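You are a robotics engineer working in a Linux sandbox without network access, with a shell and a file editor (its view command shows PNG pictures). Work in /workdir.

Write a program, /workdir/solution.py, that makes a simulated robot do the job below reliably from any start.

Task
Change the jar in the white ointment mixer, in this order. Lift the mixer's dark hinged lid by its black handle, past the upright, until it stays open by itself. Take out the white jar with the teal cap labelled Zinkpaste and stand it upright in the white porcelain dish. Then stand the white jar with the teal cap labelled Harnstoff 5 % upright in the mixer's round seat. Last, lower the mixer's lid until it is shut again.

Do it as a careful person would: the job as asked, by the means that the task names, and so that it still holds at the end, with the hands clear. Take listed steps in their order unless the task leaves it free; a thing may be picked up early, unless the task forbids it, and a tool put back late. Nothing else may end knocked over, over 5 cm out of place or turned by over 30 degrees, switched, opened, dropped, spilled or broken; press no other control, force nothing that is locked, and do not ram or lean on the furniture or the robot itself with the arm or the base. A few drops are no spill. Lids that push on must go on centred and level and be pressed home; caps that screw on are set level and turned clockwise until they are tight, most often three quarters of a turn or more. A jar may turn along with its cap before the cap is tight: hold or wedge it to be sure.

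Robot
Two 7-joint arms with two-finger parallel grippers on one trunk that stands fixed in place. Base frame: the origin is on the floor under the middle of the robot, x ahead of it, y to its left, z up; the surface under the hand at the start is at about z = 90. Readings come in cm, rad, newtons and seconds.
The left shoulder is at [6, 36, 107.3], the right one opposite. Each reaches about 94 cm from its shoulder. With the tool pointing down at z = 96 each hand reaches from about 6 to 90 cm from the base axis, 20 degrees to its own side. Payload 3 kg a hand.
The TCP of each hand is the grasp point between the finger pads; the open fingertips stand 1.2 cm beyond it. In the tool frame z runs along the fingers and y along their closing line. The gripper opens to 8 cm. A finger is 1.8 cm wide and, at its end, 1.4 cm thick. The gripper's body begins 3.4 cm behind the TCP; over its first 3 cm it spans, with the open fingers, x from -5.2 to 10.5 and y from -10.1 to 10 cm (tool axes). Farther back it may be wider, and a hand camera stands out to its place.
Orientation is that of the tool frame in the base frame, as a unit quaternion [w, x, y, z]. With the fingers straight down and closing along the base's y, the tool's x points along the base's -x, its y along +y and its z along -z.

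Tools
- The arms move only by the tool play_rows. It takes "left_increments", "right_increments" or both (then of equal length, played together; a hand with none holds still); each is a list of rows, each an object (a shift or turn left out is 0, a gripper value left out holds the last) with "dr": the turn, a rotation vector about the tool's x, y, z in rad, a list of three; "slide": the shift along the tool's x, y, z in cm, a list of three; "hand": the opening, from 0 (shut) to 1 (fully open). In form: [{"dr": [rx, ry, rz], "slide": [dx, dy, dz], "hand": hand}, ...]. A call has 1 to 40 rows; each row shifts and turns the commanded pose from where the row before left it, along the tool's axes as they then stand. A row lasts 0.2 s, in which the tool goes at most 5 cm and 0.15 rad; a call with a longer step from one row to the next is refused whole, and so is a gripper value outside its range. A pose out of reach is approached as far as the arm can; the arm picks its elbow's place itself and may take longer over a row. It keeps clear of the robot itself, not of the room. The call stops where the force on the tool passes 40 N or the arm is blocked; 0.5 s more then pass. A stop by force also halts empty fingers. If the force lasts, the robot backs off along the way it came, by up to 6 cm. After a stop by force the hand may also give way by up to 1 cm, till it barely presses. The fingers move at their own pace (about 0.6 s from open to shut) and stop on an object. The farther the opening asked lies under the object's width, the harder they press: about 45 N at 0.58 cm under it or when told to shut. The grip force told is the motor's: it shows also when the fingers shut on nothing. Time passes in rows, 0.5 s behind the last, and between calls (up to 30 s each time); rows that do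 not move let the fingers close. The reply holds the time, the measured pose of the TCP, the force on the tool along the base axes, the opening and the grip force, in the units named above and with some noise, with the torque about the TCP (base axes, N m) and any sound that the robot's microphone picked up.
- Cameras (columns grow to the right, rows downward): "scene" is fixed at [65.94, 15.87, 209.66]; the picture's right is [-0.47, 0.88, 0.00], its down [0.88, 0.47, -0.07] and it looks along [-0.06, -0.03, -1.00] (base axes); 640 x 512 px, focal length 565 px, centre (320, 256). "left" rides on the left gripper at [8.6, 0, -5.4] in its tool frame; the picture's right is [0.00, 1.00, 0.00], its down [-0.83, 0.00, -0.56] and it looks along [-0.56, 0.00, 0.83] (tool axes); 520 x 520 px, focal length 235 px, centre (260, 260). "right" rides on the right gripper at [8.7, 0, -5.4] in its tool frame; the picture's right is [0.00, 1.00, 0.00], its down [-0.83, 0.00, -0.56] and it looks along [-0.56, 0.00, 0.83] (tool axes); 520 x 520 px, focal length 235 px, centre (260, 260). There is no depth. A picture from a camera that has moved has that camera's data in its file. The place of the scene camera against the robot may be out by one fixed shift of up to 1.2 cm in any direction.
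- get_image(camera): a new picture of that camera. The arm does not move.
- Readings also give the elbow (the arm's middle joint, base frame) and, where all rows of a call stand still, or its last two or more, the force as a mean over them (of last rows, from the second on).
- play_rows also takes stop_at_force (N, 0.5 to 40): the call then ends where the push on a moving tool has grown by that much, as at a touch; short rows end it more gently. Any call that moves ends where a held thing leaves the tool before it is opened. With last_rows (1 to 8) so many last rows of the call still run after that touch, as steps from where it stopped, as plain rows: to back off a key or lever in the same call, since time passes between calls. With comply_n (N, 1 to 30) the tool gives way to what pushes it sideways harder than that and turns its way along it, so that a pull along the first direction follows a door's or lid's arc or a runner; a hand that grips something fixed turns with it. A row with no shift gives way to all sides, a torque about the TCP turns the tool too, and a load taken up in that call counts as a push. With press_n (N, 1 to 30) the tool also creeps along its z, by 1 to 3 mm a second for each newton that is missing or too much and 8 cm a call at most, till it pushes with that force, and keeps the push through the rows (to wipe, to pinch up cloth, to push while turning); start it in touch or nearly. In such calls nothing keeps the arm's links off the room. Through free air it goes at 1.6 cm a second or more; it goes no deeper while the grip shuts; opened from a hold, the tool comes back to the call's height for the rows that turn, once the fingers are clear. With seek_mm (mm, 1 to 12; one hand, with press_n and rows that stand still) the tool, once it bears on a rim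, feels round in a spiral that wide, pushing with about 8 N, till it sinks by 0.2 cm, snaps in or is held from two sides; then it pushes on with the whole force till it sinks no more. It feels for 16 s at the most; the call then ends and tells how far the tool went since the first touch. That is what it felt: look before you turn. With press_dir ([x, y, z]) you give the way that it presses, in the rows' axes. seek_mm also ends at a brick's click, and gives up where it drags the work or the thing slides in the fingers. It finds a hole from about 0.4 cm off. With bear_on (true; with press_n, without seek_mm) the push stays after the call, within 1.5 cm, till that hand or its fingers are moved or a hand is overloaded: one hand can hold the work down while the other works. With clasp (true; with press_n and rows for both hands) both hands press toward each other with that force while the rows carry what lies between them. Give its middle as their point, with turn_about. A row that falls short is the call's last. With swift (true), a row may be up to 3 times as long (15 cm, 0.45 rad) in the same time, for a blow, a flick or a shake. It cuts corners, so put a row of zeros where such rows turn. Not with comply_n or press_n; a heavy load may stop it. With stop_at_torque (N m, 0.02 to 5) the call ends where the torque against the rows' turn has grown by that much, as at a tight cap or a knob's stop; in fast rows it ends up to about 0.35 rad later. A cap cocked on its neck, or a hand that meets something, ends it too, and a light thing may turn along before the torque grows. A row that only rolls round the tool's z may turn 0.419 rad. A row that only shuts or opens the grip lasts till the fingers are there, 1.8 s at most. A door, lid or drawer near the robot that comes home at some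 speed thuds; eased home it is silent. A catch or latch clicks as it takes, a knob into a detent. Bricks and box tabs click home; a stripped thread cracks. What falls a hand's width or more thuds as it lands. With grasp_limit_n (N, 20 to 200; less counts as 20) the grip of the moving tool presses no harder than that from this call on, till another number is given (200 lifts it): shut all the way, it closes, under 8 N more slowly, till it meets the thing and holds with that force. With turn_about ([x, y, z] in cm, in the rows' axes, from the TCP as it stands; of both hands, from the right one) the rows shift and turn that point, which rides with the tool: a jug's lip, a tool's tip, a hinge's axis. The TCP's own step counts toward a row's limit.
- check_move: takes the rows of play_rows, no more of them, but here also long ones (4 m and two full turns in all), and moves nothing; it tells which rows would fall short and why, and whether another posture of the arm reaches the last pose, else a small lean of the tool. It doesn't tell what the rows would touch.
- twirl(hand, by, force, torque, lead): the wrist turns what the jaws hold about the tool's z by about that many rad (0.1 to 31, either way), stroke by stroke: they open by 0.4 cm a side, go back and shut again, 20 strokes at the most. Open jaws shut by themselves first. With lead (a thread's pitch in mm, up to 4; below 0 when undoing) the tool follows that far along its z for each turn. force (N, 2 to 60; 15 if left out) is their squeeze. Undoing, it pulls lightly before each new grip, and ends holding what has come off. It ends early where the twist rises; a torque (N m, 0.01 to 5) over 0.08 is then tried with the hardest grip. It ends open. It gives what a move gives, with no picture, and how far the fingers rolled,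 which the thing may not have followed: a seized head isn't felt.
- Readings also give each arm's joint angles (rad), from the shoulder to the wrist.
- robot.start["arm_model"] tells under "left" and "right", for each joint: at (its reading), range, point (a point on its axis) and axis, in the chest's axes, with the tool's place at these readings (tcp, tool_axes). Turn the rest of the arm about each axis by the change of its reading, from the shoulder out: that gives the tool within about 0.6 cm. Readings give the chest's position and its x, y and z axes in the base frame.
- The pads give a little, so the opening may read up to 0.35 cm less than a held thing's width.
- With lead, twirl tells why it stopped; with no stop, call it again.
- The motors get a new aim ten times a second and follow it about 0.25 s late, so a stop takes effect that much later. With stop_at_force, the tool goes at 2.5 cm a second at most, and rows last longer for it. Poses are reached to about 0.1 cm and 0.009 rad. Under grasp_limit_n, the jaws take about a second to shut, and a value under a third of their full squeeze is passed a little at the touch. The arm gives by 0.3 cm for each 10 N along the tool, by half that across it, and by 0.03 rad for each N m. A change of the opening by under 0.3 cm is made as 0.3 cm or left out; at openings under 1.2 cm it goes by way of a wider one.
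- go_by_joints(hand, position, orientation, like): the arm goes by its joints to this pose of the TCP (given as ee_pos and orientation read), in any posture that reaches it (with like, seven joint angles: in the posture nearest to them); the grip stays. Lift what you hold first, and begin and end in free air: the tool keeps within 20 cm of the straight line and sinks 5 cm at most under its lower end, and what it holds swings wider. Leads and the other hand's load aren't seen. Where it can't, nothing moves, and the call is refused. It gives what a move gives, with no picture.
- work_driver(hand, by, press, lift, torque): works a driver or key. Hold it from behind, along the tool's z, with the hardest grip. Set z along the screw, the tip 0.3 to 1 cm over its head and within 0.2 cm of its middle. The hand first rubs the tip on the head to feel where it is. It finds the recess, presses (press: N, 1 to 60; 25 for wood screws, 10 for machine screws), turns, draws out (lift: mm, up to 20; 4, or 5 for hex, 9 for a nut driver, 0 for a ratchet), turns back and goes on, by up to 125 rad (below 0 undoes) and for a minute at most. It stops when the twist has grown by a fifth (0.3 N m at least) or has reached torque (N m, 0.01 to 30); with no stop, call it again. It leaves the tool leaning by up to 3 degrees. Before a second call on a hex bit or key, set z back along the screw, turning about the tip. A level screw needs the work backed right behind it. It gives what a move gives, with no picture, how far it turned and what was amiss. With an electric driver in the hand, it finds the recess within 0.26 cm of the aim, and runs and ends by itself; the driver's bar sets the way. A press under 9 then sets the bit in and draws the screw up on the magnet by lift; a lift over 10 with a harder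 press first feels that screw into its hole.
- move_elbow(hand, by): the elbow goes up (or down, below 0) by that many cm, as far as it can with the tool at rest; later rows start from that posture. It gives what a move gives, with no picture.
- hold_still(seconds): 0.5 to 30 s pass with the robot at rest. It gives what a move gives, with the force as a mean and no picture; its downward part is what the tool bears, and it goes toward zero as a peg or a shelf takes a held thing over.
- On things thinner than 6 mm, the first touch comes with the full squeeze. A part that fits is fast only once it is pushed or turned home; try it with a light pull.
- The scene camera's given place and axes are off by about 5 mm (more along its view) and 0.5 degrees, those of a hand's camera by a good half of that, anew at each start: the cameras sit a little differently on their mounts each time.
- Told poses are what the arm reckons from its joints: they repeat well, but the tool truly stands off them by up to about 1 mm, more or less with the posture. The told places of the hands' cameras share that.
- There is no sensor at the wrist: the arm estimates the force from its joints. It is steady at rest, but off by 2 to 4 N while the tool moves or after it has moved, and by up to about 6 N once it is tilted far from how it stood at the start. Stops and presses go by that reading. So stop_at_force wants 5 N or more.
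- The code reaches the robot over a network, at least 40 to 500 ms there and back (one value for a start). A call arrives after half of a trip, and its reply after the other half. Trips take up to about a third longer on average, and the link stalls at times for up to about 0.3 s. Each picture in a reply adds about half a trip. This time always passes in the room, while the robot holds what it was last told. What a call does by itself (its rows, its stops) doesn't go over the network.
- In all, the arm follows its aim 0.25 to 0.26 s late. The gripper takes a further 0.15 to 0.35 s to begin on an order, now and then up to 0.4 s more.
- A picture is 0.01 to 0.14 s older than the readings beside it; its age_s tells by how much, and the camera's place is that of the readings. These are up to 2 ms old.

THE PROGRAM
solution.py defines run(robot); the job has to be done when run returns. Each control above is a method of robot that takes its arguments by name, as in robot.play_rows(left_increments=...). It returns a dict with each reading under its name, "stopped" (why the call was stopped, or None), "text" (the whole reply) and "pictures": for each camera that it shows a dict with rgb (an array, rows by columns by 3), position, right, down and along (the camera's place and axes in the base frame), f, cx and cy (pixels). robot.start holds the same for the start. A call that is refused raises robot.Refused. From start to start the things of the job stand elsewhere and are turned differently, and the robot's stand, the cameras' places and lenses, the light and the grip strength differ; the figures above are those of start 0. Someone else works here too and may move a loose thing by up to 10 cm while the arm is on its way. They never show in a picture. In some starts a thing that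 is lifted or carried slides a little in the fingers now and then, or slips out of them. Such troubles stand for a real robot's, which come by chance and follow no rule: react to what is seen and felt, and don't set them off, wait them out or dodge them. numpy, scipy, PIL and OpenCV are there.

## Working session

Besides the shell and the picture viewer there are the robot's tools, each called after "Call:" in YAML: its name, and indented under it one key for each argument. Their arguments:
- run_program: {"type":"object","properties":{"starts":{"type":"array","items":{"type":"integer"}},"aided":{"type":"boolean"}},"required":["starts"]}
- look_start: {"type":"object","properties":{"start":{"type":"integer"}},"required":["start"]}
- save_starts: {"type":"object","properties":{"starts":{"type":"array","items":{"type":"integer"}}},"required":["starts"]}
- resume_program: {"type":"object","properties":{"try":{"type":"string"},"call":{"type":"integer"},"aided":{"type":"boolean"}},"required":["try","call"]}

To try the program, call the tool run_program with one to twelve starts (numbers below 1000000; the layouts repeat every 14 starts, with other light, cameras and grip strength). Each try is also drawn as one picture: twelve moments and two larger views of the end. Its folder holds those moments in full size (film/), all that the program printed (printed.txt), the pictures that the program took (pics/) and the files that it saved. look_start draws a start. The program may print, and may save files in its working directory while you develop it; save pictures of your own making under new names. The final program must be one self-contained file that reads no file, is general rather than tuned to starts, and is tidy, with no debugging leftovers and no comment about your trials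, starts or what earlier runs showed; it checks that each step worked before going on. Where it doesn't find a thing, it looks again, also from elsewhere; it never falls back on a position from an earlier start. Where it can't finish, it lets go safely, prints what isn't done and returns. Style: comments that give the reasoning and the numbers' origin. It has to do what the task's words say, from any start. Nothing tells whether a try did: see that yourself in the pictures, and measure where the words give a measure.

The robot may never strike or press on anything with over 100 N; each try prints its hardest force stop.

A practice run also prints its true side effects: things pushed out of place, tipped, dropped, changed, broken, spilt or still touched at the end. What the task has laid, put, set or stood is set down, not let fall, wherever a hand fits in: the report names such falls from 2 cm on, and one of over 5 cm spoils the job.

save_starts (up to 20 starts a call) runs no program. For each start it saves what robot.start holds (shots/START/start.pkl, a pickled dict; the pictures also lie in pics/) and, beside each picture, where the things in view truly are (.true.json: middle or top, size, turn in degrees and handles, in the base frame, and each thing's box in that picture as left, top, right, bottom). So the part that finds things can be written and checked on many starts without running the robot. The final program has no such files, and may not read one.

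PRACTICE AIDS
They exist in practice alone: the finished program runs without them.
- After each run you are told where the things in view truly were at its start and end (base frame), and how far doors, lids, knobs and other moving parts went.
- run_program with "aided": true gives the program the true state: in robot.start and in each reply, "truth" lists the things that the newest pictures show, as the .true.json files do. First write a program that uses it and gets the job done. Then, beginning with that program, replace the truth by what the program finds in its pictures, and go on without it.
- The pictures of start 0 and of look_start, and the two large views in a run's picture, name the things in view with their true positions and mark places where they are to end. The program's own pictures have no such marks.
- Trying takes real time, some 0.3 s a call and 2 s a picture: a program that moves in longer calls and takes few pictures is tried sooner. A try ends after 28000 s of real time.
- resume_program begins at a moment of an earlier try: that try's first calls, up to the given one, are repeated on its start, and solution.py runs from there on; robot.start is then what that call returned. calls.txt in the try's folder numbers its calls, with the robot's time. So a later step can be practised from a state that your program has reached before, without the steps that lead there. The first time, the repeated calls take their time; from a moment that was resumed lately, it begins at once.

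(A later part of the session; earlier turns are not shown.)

```bash
cd /workdir/dev; cat mk.sh; wc -l p1.py p2.py p3.py p5.py; cat p1.py
```

```text
#!/bin/bash
cd /workdir/dev; cat "$@" > /workdir/solution.py
  544 p1.py
  695 p2.py
   44 p3.py
   92 p5.py
 1375 total
"""Change the jar in the ointment mixer: open the lid, stand the old jar in the dish, seat the new one, shut the lid.

Every place comes from the pictures: the outline of a simple solid of known size is fitted to the edges that a
camera shows. Lengths are in cm, angles in degrees, forces in newtons.
"""
import cv2
import numpy as np
from scipy.optimize import minimize
from scipy.spatial.transform import Rotation

Y, Z = np.eye(3)[1:]
SQUARE = 90


# ---------------------------------------------------------------- geometry

def turn(axis, degrees):
    return Rotation.from_rotvec(np.asarray(axis, float) * np.radians(degrees)).as_matrix()


def leaning(tilt, heading=0.0):
    """Tool axes with the fingers swung forward from straight down by tilt, the camera on the near, low side."""
    return turn(Z, heading) @ turn(Y, -tilt) @ np.diag([-1.0, 1.0, -1.0])


def tilt_of(axes):
    """How far the fingers are from pointing straight down."""
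    return np.degrees(np.arccos(np.clip(-axes[2, 2], -1, 1)))


def strides(way, step, swing):
    """Poses at most step cm and swing rad apart, on straight lines from each pose of the way to the next."""
    poses = [way[0]]
    for (position, axes), (goal, goal_axes) in zip(way, way[1:]):
        spin = Rotation.from_matrix(axes.T @ goal_axes).as_rotvec()
        n = int(np.ceil(max(np.linalg.norm(goal - position) / step, np.linalg.norm(spin) / swing) - 1e-6))
        poses += [(position + k / n * (goal - position), axes @ Rotation.from_rotvec(k / n * spin).as_matrix())
                  for k in range(1, n + 1)]
    return poses


def unit(vector):
    return vector / np.linalg.norm(vector, axis=-1, keepdims=True)


def bearing(vector):
    return np.degrees(np.arctan2(vector[1], vector[0]))


def apart(a, b):
    """Distance in plan."""
    return float(np.hypot(a[0] - b[0], a[1] - b[1]))


def box(xs, ys, zs):
    return np.array([[x, y, z] for x in xs for y in ys for z in zs], float)


def rings(*levels, n=48):
    """Points on circles about z, each given as (radius, z)."""
    a = np.arange(n) * 2 * np.pi / n
    return np.vstack([np.column_stack([r * np.cos(a), r * np.sin(a), np.full(n, z)]) for r, z in levels])


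# ---------------------------------------------------------------- the things' own sizes, measured off pictures

BENCH = 90.0        # nominal height of the work top; the mixer, once found, gives the true one

# Mixer axes: origin in the middle of the hinge, x from its front to its back, y along the hinge, z up.
HINGE_HEIGHT = 15.5
HOOD = box([-22, 0], [-11.95, 11.95], [-0.4, 5.55])     # the lid is a box of 0.5 cm sheet, open below
HOOD_RIM = HOOD[HOOD[:, 2] < 0]
HOOD_EDGE = np.array([-22, 0, 5.55])                    # its upper front edge
HOOD_WALL = np.array([-18.5, 11.72, 0.4])               # a place to pinch its left wall
BAR, BAR_RADIUS = np.array([-19.5, 0, 8.5]), 0.5        # the handle's bar
BAR_SOLID = BAR + rings((0.2, -4.4), (0.48, -3.95), (0.48, 3.95), (0.2, 4.4), n=16)[:, [0, 2, 1]]
FULLY_OPEN = 100.0
KEYS = [("green", box([-26.27, -24.63], [-3.42, -0.58], [-5.5, -5.0])),     # START
        ("red", box([-26.27, -24.63], [-7.92, -5.08], [-5.5, -5.0])),       # STOP
        ("red", box([-26.88, -24.02], [-12.35, -10.75], [-5.5, -4.9]))]     # power switch
SEAT, SEAT_DEPTH = np.array([-12, 0, -3.8]), 3.1        # the middle of the floor of the round cup, in a square well
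RIM = -0.5                                              # the top of the housing round that well
# What the hand has to keep off, as (low corner, high corner).
FIXTURES = np.array([([-28.5, -14, -16], [-22.5, 14, -4.6]),    # key panel
                     ([-31, -8, -12], [-28, -4, -7]),           # time dial
                     ([-22.5, -14, -16], [1.5, 14, -4.1]),      # housing up to the turntable
                     ([-22.7, -14, -16], [-20.4, 14, RIM]),     # the well's four walls
                     ([-3.5, -14, -16], [1.5, 14, RIM]),
                     ([-22.7, -14, -16], [1.5, -9, RIM]),
                     ([-22.7, 9, -16], [1.5, 14, RIM]),
                     ([-0.5, -12, 0], [13, 12, 23]),            # open lid
                     ([1.5, -99, 31.5], [25, 99, 60]),          # wall shelf with its brackets
                     ([-99, -99, -30], [99, 99, -15.5])])       # work top

# Jar axes: origin in the middle of the top of the cap, z up.
JAR_HEIGHT, JAR_RADIUS = 7.53, 2.98
CAP = rings((2.88, 0), (2.98, -0.15), (2.98, -1.5), (2.9, -2.0))
JAR = rings((JAR_RADIUS, 0), (JAR_RADIUS, -JAR_HEIGHT), n=16)

# The dish's place is the middle of its flat floor, which is just as wide as a jar.
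DISH_FLOOR, DISH_DEPTH, DISH_RADIUS = 0.7, 3.55, 5.92
DISH_RIM = rings((DISH_RADIUS, DISH_DEPTH), (DISH_RADIUS, DISH_DEPTH - 0.15))

# The hand in tool axes, from the robot's description and from pictures of it.
TIP = 1.2           # the fingertips stand this far beyond the TCP
PAD = 0.3           # and the middles of the pads this far
PALM = 3.4          # the gripper's body begins this far behind it
FINGER = 0.95       # half a finger's width
CAMERA_AT = np.array([8.572, 0.0, -5.402])
CAMERA_AXES = np.array([[0, -0.827, -0.5622], [1, 0, 0], [0, -0.5622, 0.827]])
OPEN_PAD = np.array([[0.9, 4.88, 0.94], [0.9, 4.9, -0.46], [-0.9, 4.81, -0.53], [-0.9, 4.0, -0.5],
                     [-0.9, 4.01, 0.9], [-0.9, 4.08, 1.32], [0.9, 3.82, 0.92]])
OPEN_FINGERS = box([-0.9, 0, 0.9], [-5.3, -4.65, -4, 4, 4.65, 5.3], [TIP, -0.5])
HAND = np.vstack([box([-2.2, 2.2], np.linspace(-10.1, 10.1, 9), [-PALM, -10]),      # body
                  box([-5.3], [-1.7, 1.7], [-4.7, -8.2]),                           # its plug
                  box([7.5, 9.3, 11.2], [-1.3, 1.3], [-4.9, -8.2]),                 # camera
                  box([-1, 1], [-6.6, 6.6], [-2.4]),                                # open fingers' knuckles
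                  rings((5.5, -12), (5.5, -20), (5.5, -28), n=8)])                  # wrist
SHOULDER = np.array([6.0, 36.0, 107.3])
# The arm's last joint axis passes 8.8 cm beside its wrist centre, 20.7 cm behind the TCP. Stretched, the wrist
# centre is 71.9 cm from the shoulder; the last centimetre is left unused, for the arm tracks badly there.
WRIST_BACK, WRIST_ASIDE, ARM_LENGTH = 20.7, 8.8, 71.0


class Trouble(Exception):
    """A step cannot be finished."""


class Dropped(Exception):
    """The jar has left the fingers."""


# ---------------------------------------------------------------- pictures

def white_gains(rgb):
    """Channel gains that undo a camera's colour cast: most of this room is grey or white."""
    px = cv2.GaussianBlur(rgb.astype(np.float32), (0, 0), 1.0).reshape(-1, 3)
    px = px[(px[:, 1] > 60) & (px.max(1) < 245)]
    return (1 / np.median(px / px[:, 1:2], 0)).astype(np.float32)


class View:
    """A picture with its camera's geometry and with maps in which one kind of thing stands out."""

    def __init__(self, picture, gains, mount=None):
        roll, shift = mount or (np.eye(3), np.zeros(3))
        told = np.column_stack([picture["right"], picture["down"], picture["along"]])
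        self.axes = told @ roll
        self.eye = np.asarray(picture["position"], float) + told @ shift
        self.f = picture["f"]
        self.centre = np.array([picture["cx"], picture["cy"]]) - 0.5
        r, g, b = np.moveaxis(cv2.GaussianBlur(picture["rgb"].astype(np.float32), (0, 0), 0.8) * gains, -1, 0)
        level = (r + g + b) / 3 + 8
        exposure = float(np.median(level))
        # Linear in the light, so that a blurred edge stays where it is.
        self.light = level / exposure
        self.dark = -self.light
        self.tint = (np.minimum(g, b) - r) / exposure
        self.smoke = (b - g) / exposure - 0.15 * self.light     # the hood is darker and bluer than the wall tiles
        # Independent of the light, for thresholds.
        self.red = (r - np.maximum(g, b)) / level
        self.green = (g - np.maximum(r, b)) / level
        self.teal = (np.minimum(g, b) - r) / level
        self.jade = (2 * g - r - b) / level                     # tells a cap from the bluer seat and hood
        self.cap = (self.jade > 0.37) & (self.teal > 0.3)       # jade is 0.6 on a cap and 0.2 on the seat
        self.free = np.ones(level.shape, np.float32)

    def pixel(self, points):
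        c = (np.asarray(points, float) - self.eye) @ self.axes
        return self.centre + self.f * c[..., :2] / np.maximum(c[..., 2:], 0.5)

    def ray(self, pixel):
        return unit(self.axes @ np.append((np.asarray(pixel, float) - self.centre) / self.f, 1.0))

    def on_level(self, pixel, z):
        ray = self.ray(pixel)
        return self.eye + ray * (z - self.eye[2]) / ray[2]

    def plan(self, xs, ys, z):
        """The brightness on a level grid, NaN where that is not in view."""
        grid = np.stack(np.meshgrid(xs, ys, [z], indexing="ij"), -1)[:, :, 0]
        return sample(np.where(self.free > 0, self.light, np.nan), self.pixel(grid))

    def hide(self, solid):
        """Leave out what lies behind this convex solid."""
        hull = cv2.convexHull(np.clip(self.pixel(solid), -9999, 9999).astype(np.int32))
        cv2.fillConvexPoly(self.free, hull, 0)

    def patches(self, mask, least):
        """Middle and area, in pixels, of each patch of the mask."""
        _, _, stats, middles = cv2.connectedComponentsWithStats((mask & (self.free > 0)).astype(np.uint8))
        return [(m, a) for m, a in zip(middles[1:], stats[1:, cv2.CC_STAT_AREA]) if a >= least]


def sample(image, pixels):
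    """The image's values at these places, NaN outside it."""
    p = np.asarray(pixels, np.float32)
    flat = p.reshape(p.shape[0], -1, 2)
    return cv2.remap(image, flat[..., 0], flat[..., 1], cv2.INTER_LINEAR,
                     borderMode=cv2.BORDER_CONSTANT, borderValue=np.nan).reshape(p.shape[:-1])


class Outline:
    """The outline of a convex solid, body(x), which in image is brighter than its ground by at least step.

    covered lists those of the solid's corners that something else hides.
    """

    POINTS = 120

    def __init__(self, view, image, body, step, covered=()):
        self.view, self.image, self.body, self.step, self.covered = view, image, body, step, covered

    def search(self, x, reach):
        """Spread points along the outline and find the edge within reach pixels of each."""
        px = self.view.pixel(self.body(x))
        i = cv2.convexHull(px.astype(np.float32), returnPoints=False)[:, 0]
        j = np.roll(i, -1)
        along = np.append(0, np.cumsum(np.linalg.norm(px[j] - px[i], axis=1)))
        s = (np.arange(self.POINTS) + 0.5) * along[-1] / self.POINTS
        k = np.searchsorted(along, s) - 1
        self.i, self.j, self.share = i[k], j[k], ((s - along[k]) / np.diff(along)[k])[:, None]
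        d = px[self.j] - px[self.i]
        self.normal = np.column_stack([d[:, 1], -d[:, 0]]) / np.linalg.norm(d, axis=1)[:, None]
        base = self.points(x)
        offsets = np.arange(-reach - 1.5, reach + 1.75, 0.5)
        profile = sample(self.image, base[:, None] + offsets[None, :, None] * self.normal[:, None])
        fall, offsets = np.nan_to_num(profile[:, :-4] - profile[:, 4:]), offsets[2:-2]
        k = 1 + np.argmax((fall * np.exp(-0.5 * (offsets / reach) ** 2))[:, 1:-1], axis=1)
        a, b, c = (fall[np.arange(len(k)), k + m] for m in (-1, 0, 1))
        shift = offsets[k] + 0.5 * np.clip((c - a) / (2 * np.maximum(2 * b - a - c, 1e-6)), -1, 1)
        self.edge = base + shift[:, None] * self.normal
        self.seen = (sample(self.view.free, base) > 0.99) & ~np.isin([self.i, self.j], self.covered).all(0)
        self.weight = self.seen * np.clip(b / self.step - 0.5, 0, 1)

    def points(self, x):
        px = self.view.pixel(self.body(x))
        return px[self.i] * (1 - self.share) + px[self.j] * self.share

    def residual(self, x):
        return np.sum((self.points(x) - self.edge) * self.normal, axis=1)

    def support(self, x):
        """The share of the visible outline that lies on an edge; a mere scrap of it in view counts for little."""
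        hits = (self.weight > 0.5) & (np.abs(self.residual(x)) < 1.5)
        return hits.sum() / max(self.seen.sum(), 0.4 * self.POINTS)


WIDE, NARROW = (12, 10, 6, 4, 2.5, 2.5), (5, 4, 2.5, 2.5)      # search reaches in pixels, round by round


def fit(outlines, start, spread, reaches=WIDE):
    """Robust least squares from start, which is trusted to about spread. Gives x and each outline's support."""
    start, spread = np.array(start, float), np.array(spread, float)
    x = start

    def residual(v):
        return np.concatenate([o.residual(v) for o in outlines])

    for reach in reaches:
        for o in outlines:
            o.search(x, reach)
        weight, r = np.concatenate([o.weight for o in outlines]), residual(x)
        jac = np.column_stack([(residual(x + 1e-3 * e) - r) / 1e-3 for e in np.diag(spread)])
        dx = np.zeros(len(x))
        for scale in (0.6, 0.4, 0.3, 0.3):
            # Neighbouring points share their errors, so each counts for a fifth.
            w = 0.2 * weight / (1 + ((r + jac @ dx) / (scale * reach)) ** 2) ** 2
            dx = -np.linalg.solve((jac.T * w) @ jac + np.eye(len(x)), (jac.T * w) @ r + (x - start) / spread)
        x = x + dx * spread
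    return x, np.array([o.support(x) for o in outlines])


def find_mount(picture, gains):
    """How a hand camera really sits (roll, shift), from where it shows the two open finger pads."""
    view = View(picture, gains)
    view.eye, view.axes = np.zeros(3), np.eye(3)
    pads = [(OPEN_PAD * [1, side, 1] - CAMERA_AT) @ CAMERA_AXES for side in (-1, 1)]
    outlines = [Outline(view, view.dark, lambda x, p=p: (p - x[:3]) @ turn(Z, x[3]), 0.1) for p in pads]
    for guess in ([0, 0, 0], [0, 0.4, 0.5], [0, -0.4, -0.5], [0.4, 0, 0], [-0.4, 0, 0], [0, 0.4, -0.5], [0, -0.4, 0.5]):
        x, support = fit(outlines, guess + [0], [0.5, 0.5, 0.5, 1], (16, 12, 8, 5, 3, 2.5))
        if support.min() > 0.7:
            return turn(Z, x[3]), x[:3]
    return None


# ---------------------------------------------------------------- finding the things

class Mixer:
    """The mixer's place, as (x, y, z of the hinge, heading)."""

    def __init__(self, place):
        self.place = np.array(place, float)
        self.hinge, self.heading = self.place[:3], self.place[3]
        self.axes = turn(Z, self.heading)
        self.bench = self.hinge[2] - HINGE_HEIGHT

    def at(self, points, lid_angle=0.0):
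        """Base coordinates of points of the mixer, or of its lid at that angle."""
        return self.hinge + np.asarray(points, float) @ (self.axes @ turn(Y, lid_angle)).T

    def local(self, points):
        return (np.asarray(points, float) - self.hinge) @ self.axes

    def pose(self, point, tilt):
        return self.at(point), leaning(tilt, self.heading)

    def refined(self, views, spread):
        """Fitted to the shut lid, its handle and the keys. Gives the mixer and the support of those five."""
        parts = [("tint", HOOD, 0.015), ("dark", BAR_SOLID, 0.06)] + [(colour, key, 0.05) for colour, key in KEYS]
        outlines = [Outline(view, getattr(view, image), lambda x, solid=solid: Mixer(x).at(solid), step)
                    for view in views for image, solid, step in parts]
        place, support = fit(outlines, self.place, spread)
        return Mixer(place), support.reshape(len(views), -1).max(0)

    def lid_angle(self, view):
        """The angle at which the hood's outline fits best, None if it fits nowhere.

        Near the upright the hood's front wall is seen at a glance and mirrors the room, so that the dark outline
        ends at its open rim. The outline may also shift by the millimetre or two that the camera's place is out.
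        """
        def attempt(solid, angle, reaches):
            outline = Outline(view, view.smoke, lambda x: self.at(solid, x[0]) + [0, x[1], x[2]], 0.015)
            x, support = fit([outline], [angle, 0, 0], [2, 0.2, 0.1], reaches)
            return support[0], x[0], solid

        tries = [attempt(solid, angle, (6, 3)) for solid, least in ((HOOD, 0), (HOOD_RIM, 75))
                 for angle in np.arange(least, FULLY_OPEN + 1, 2.5)]
        _, angle, solid = max(tries, key=lambda t: t[0])
        support, angle, _ = attempt(solid, angle, NARROW)
        return float(angle) if support > 0.65 else None


def spot_mixer(view):
    """The mixer is known by its row of keys: red, red and green. Gives (support, mixer) for each such row."""
    switch, stop, start = (KEYS[i][1].mean(0) for i in (2, 1, 0))
    level = BENCH + HINGE_HEIGHT + start[2]
    reds = [view.on_level(m, level) for m, _ in view.patches(view.red > 0.15, 12)]
    greens = [view.on_level(m, level) for m, _ in view.patches(view.green > 0.06, 12)]
    found = []
    for green in greens:
        for red in reds:
            middle = red + (green - red) * apart(stop, switch) / apart(start, switch)
            if abs(apart(green, red) - apart(start, switch)) < 1.5 and any(apart(r, middle) < 1 for r in reds):
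                heading = bearing(green - red) - 90
                guess = Mixer([*(green - turn(Z, heading) @ start), heading])
                mixer, support = guess.refined([view], [1.5, 1.5, 0.5, 3])
                if support.mean() > 0.55:
                    found.append((support.mean(), mixer))
    return found


def fit_dish(views, guess, reaches=WIDE):
    """The dish's place from its bright rim, and the rim's support in the last view."""
    outlines = [Outline(view, view.light, lambda x: DISH_RIM + x, 0.04) for view in views]
    place, support = fit(outlines, guess, [1.5, 1.5, 0.05], reaches)
    return place, support[-1]


def spot_dish(view, bench):
    """Gives (support, place) for each bright disc that has the dish's width at the height of its rim."""
    cell, floor = 0.4, bench + DISH_FLOOR
    xs, ys = np.arange(25, 105, cell), np.arange(-70, 70, cell)
    slope = np.nan_to_num(np.gradient(view.plan(xs, ys, floor + DISH_DEPTH)))
    slope /= np.hypot(*slope) + 0.02        # its direction counts, not the contrast
    offset = cell * np.mgrid[-17:18, -17:18]
    radius = np.hypot(*offset) + 1e-6
    ring = np.exp(-((radius - DISH_RADIUS) / 0.35) ** 2)
    score = -sum(cv2.filter2D(s, -1, ring * o / radius) for s, o in zip(slope, offset)) / ring.sum()
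    peaks = np.argwhere((score > 0.2) & (score == cv2.dilate(score, np.ones((11, 11)))))
    fits = [fit_dish([view], [xs[i], ys[j], floor], NARROW) for i, j in peaks]
    return [(support, place) for place, support in fits if support > 0.7]


def is_bare(view, points, bench):
    """Whether the view shows nothing but smooth work top under these points and between them."""
    cell, low, high = 0.4, points[:, :2].min(0) - 2, points[:, :2].max(0) + 2
    light = view.plan(np.arange(low[0], high[0], cell), np.arange(low[1], high[1], cell), bench)
    inside = np.zeros(light.shape, np.uint8)
    cv2.fillConvexPoly(inside, cv2.convexHull(((points[:, :2] - low) / cell)[:, ::-1].astype(np.int32)), 1)
    # The median wipes out the joints of the work top. Shadows are soft: they change by under a tenth in a cell.
    smooth = cv2.medianBlur(np.nan_to_num(np.log(light), nan=-9), 5)
    contrast = cv2.morphologyEx(smooth, cv2.MORPH_GRADIENT, np.ones((3, 3)))
    return bool(smooth[inside > 0].min() > -2 and contrast[inside > 0].max() < 0.15)


class Jar:
    """A jar's place, as x, y, z of the top of its cap and, unless it stands, its lean as a level rotation vector."""

    def __init__(self, place):
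        self.place = np.append(place, [0.0, 0.0])[:5]
        self.top, self.lean = self.place[:3], np.hypot(*self.place[3:])
        if self.lean > 68:          # propped on the seat's or the dish's rim it leans by up to 60; past that it lies
            self.place[3:] *= 90 / self.lean
            self.lean = 90
        self.axes = Rotation.from_rotvec(np.radians([*self.place[3:], 0])).as_matrix()
        self.stands = self.lean < 1

    @staticmethod
    def on(floor):
        return Jar(floor + JAR_HEIGHT * Z)

    @staticmethod
    def lying_on(floor, heading):
        """With its cap toward that heading."""
        along, across, _ = turn(Z, heading).T
        return Jar([*(floor + JAR_RADIUS * Z + JAR_HEIGHT / 2 * along), *(90 * across[:2])])

    def at(self, points):
        return self.top + np.asarray(points, float) @ self.axes.T

    def grasp(self, slant, heading, twist=0):
        """The hand's pose with the fingers at slant to the jar's axis, and the hand twisted about them.

        The deeper the hold, the farther the jar can slide without being lost. The cap has to stay 0.35 cm from the
        palm, and past 2.7 cm the open fingertips would meet the rim of the dish. Square fingers take the middle.
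        """
        axes, s = self.axes @ leaning(slant, heading) @ turn(Z, twist), np.radians(abs(slant))
        deepest = (PALM + PAD - 0.35 - JAR_RADIUS * np.sin(s)) / np.cos(s)
        depth = JAR_HEIGHT / 2 if slant == SQUARE else min(2.7, deepest)
        return self.at(-depth * Z) - PAD * axes[:, 2], axes

    def refined(self, views, height_spread=0.1, reaches=WIDE):
        """Fitted to the outline of the teal cap. Gives the jar and that outline's support in each view."""
        def behind_body(view):
            eye = (view.eye - self.top) @ self.axes
            return np.flatnonzero((CAP[:, 2] < -1) & (CAP[:, :2] @ eye[:2] < 0))

        outlines = [Outline(view, view.jade, lambda x: Jar(x).at(CAP), 0.1, behind_body(view)) for view in views]
        spread = [2, 2, height_spread] if self.stands else [2, 2, 2, 20, 20]
        place, support = fit(outlines, self.place[:len(spread)], spread, reaches)
        return Jar(place), support

    def likeness(self, view):
        """From 0 to 1, how well the view has the cap's colour on the cap and not on the body."""
        face = rings((1, 0), (2.2, 0), n=24)
        side = rings(*((JAR_RADIUS, -depth) for depth in (0.4, 1.1, 2.7, 4.2, 5.2, 6.2, 7.2)), n=24)
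        points, normals = np.vstack([face, side]), np.vstack([face * 0 + Z, unit(side * [1, 1, 0])])
        px = view.pixel(self.at(points))
        facing = np.sum(unit(view.eye - self.at(points)) * (normals @ self.axes.T), axis=1)
        weight = np.maximum(facing, 0) * (sample(view.free, px) > 0.99) + 1e-6
        teal, cap = np.nan_to_num(sample(view.cap.astype(np.float32), px)), points[:, 2] > -2
        return np.average(teal[cap], weights=weight[cap]) * (1 - np.average(teal[~cap], weights=weight[~cap]))


def teal_patches(view, level):
    """The points on this level where the view shows a patch of a cap's colour and of about its size."""
    points = [(view.on_level(middle, level), area) for middle, area in view.patches(view.cap, 100)]
    return [point for point, area in points
            if 0.15 < area / np.pi * ((point - view.eye) @ view.axes[:, 2] / (JAR_RADIUS * view.f)) ** 2 < 3]


def spot_jars(view, floor):
    """Gives (support, top) for each jar that stands on this height."""
    fits = [Jar(point + Z).refined([view]) for point in teal_patches(view, floor + JAR_HEIGHT - 1)]
    return [(support[0], jar.top) for jar, support in fits if support[0] > 0.7]


def make_out_jar(views, near, floor):
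    """The jar on floor whose cap is near this point, however it lies, from views from several sides. Else None."""
    across = []         # for each view that shows the cap: the projection across the line of sight, and the eye
    for view in views:
        points = [p for p in teal_patches(view, near[2]) if apart(p, near) < 7]
        if points:
            ray = unit(min(points, key=lambda p: apart(p, near)) - view.eye)
            across.append((np.eye(3) - np.outer(ray, ray), view.eye))
    if len(across) < 2:
        return None
    middle = near + np.linalg.lstsq(sum(a for a, _ in across), sum(a @ (eye - near) for a, eye in across), 1e-3)[0]
    # The cap's outline is much the same from above and from below, so many leans are tried and the colours decide.
    leans = [lean * turn(Z, heading)[:2, 0] for lean in (15, 35, 55, 90) for heading in range(0, 360, 30)]
    # From below only the cap's near side shows, so its middle may be a centimetre or so farther off.
    guesses = [Jar([*(middle + 0.7 * Jar([0, 0, 0, *lean]).axes[:, 2] - lower * Z), *lean])
               for lean in leans for lower in (0, 1, 2)]
    guesses.sort(key=lambda jar: -sum(jar.likeness(view) for view in views))
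    fits = [jar.refined(views) for jar in guesses[:12]]
    score, jar = max(((np.mean(support * [jar.likeness(view) for view in views]), jar) for jar, support in fits),
                     key=lambda pair: pair[0])
    # The shade in the empty seat is almost a cap's colour, but a jar with its cap there would be sunk in the floor.
    if score < 0.3 or jar.at(JAR)[:, 2].min() < floor - 1.5:
        return None
    return Jar(jar.top) if jar.lean < 6 else jar


class Load:
    """A jar in the fingers: the top of its cap and its axes, both in tool axes.

    The camera rides with the hand, so the ribs, ring and print on the jar's near side stay put in the picture
    unless the jar slides. Between two flat pads it can only shift along them and swing about the closing line.
    """

    def __init__(self, arm, jar, view):
        eye = (view.eye - jar.top) @ jar.axes
        facing, distance = np.radians(bearing(eye)), max(np.hypot(eye[0], eye[1]), JAR_RADIUS)
        self.side_in_view = distance > 2 * JAR_RADIUS       # from nearer its axis the cap hides the rest
        # The cap with its ring, and the top of the label; the neck between them is clear and shows the room.
        levels = [(JAR_RADIUS, d) for d in np.arange(0.1, 2.15, 0.05)] + [(2.88, d) for d in np.arange(3, 4.3, 0.05)]
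        spots = [(r, facing + a, d) for r, d in levels for a in np.radians(np.linspace(-55, 55, 45))]
        # That pattern looks much the same from nearer or farther off; strips across the cap's two flanks tell which.
        flank = np.arccos(JAR_RADIUS / distance)
        spots += list(box(JAR_RADIUS + np.linspace(-0.4, 0.4, 17), [facing - flank, facing + flank],
                          np.arange(0.2, 1.3, 0.07)))
        skin = [[r * np.cos(a), r * np.sin(a), -d] for r, a, d in spots]
        centred = [1, 0, 1]             # the closing jaws have drawn the jar to their middle
        self.top = self.first_top = (jar.top - arm.position) @ arm.axes * centred
        self.axes = self.first_axes = arm.axes.T @ jar.axes
        self.skin = self.at(skin)
        self.slide = np.zeros(3)        # toward the camera, down, and the swing in tens of degrees
        self.pattern = self.read(arm, view, self.slide)

    def at(self, points):
        return self.top + np.asarray(points, float) @ self.axes.T

    def moved(self, points, slide):
        middle, up = self.skin.mean(0), self.first_axes[:, 2]
        return (points - middle) @ turn(Y, 10 * slide[2]).T + middle + slide[0] * np.cross(up, Y) - slide[1] * up

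    def read(self, arm, view, slide):
        """Brightness and colour of the skin, each brought to mean 0 and length 1."""
        px = view.pixel(arm.position + self.moved(self.skin, slide) @ arm.axes.T)
        values = np.nan_to_num([np.log(sample(view.light, px)), sample(view.jade, px)])
        values -= values.mean(1, keepdims=True)
        return values / (np.linalg.norm(values, axis=1, keepdims=True) + 1e-9)

    def follow(self, arm, view):
        """Bring top and axes up to date. They stay as they are if the pattern is not to be found."""
        def mismatch(slide):
            return 1 - np.sum(self.read(arm, view, slide) * self.pattern) / 2

        def settle(start):
            simplex = start + np.vstack([np.zeros(3), np.diag([0.2, 0.08, 0.3])])
            return minimize(mismatch, start, method="Nelder-Mead",
                            options={"initial_simplex": simplex, "xatol": 0.01, "fatol": 1e-3})

        if not self.side_in_view:
            return
        best = settle(self.slide)
        if best.fun > 0.12:             # more than grain and changing light account for: search the whole travel
            grid = box([-1.6, -0.8, 0, 0.8], np.arange(-1.5, 4.5, 0.12), np.arange(-3, 3.1, 1))
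            best = min([best] + [settle(s) for s in sorted(grid, key=mismatch)[:4]], key=lambda r: r.fun)
        if best.fun < 0.33:             # the flanks' background alone may cost 0.25
            self.slide = best.x
            self.top = self.moved(self.first_top, best.x)
            self.axes = turn(Y, 10 * best.x[2]) @ self.first_axes
```

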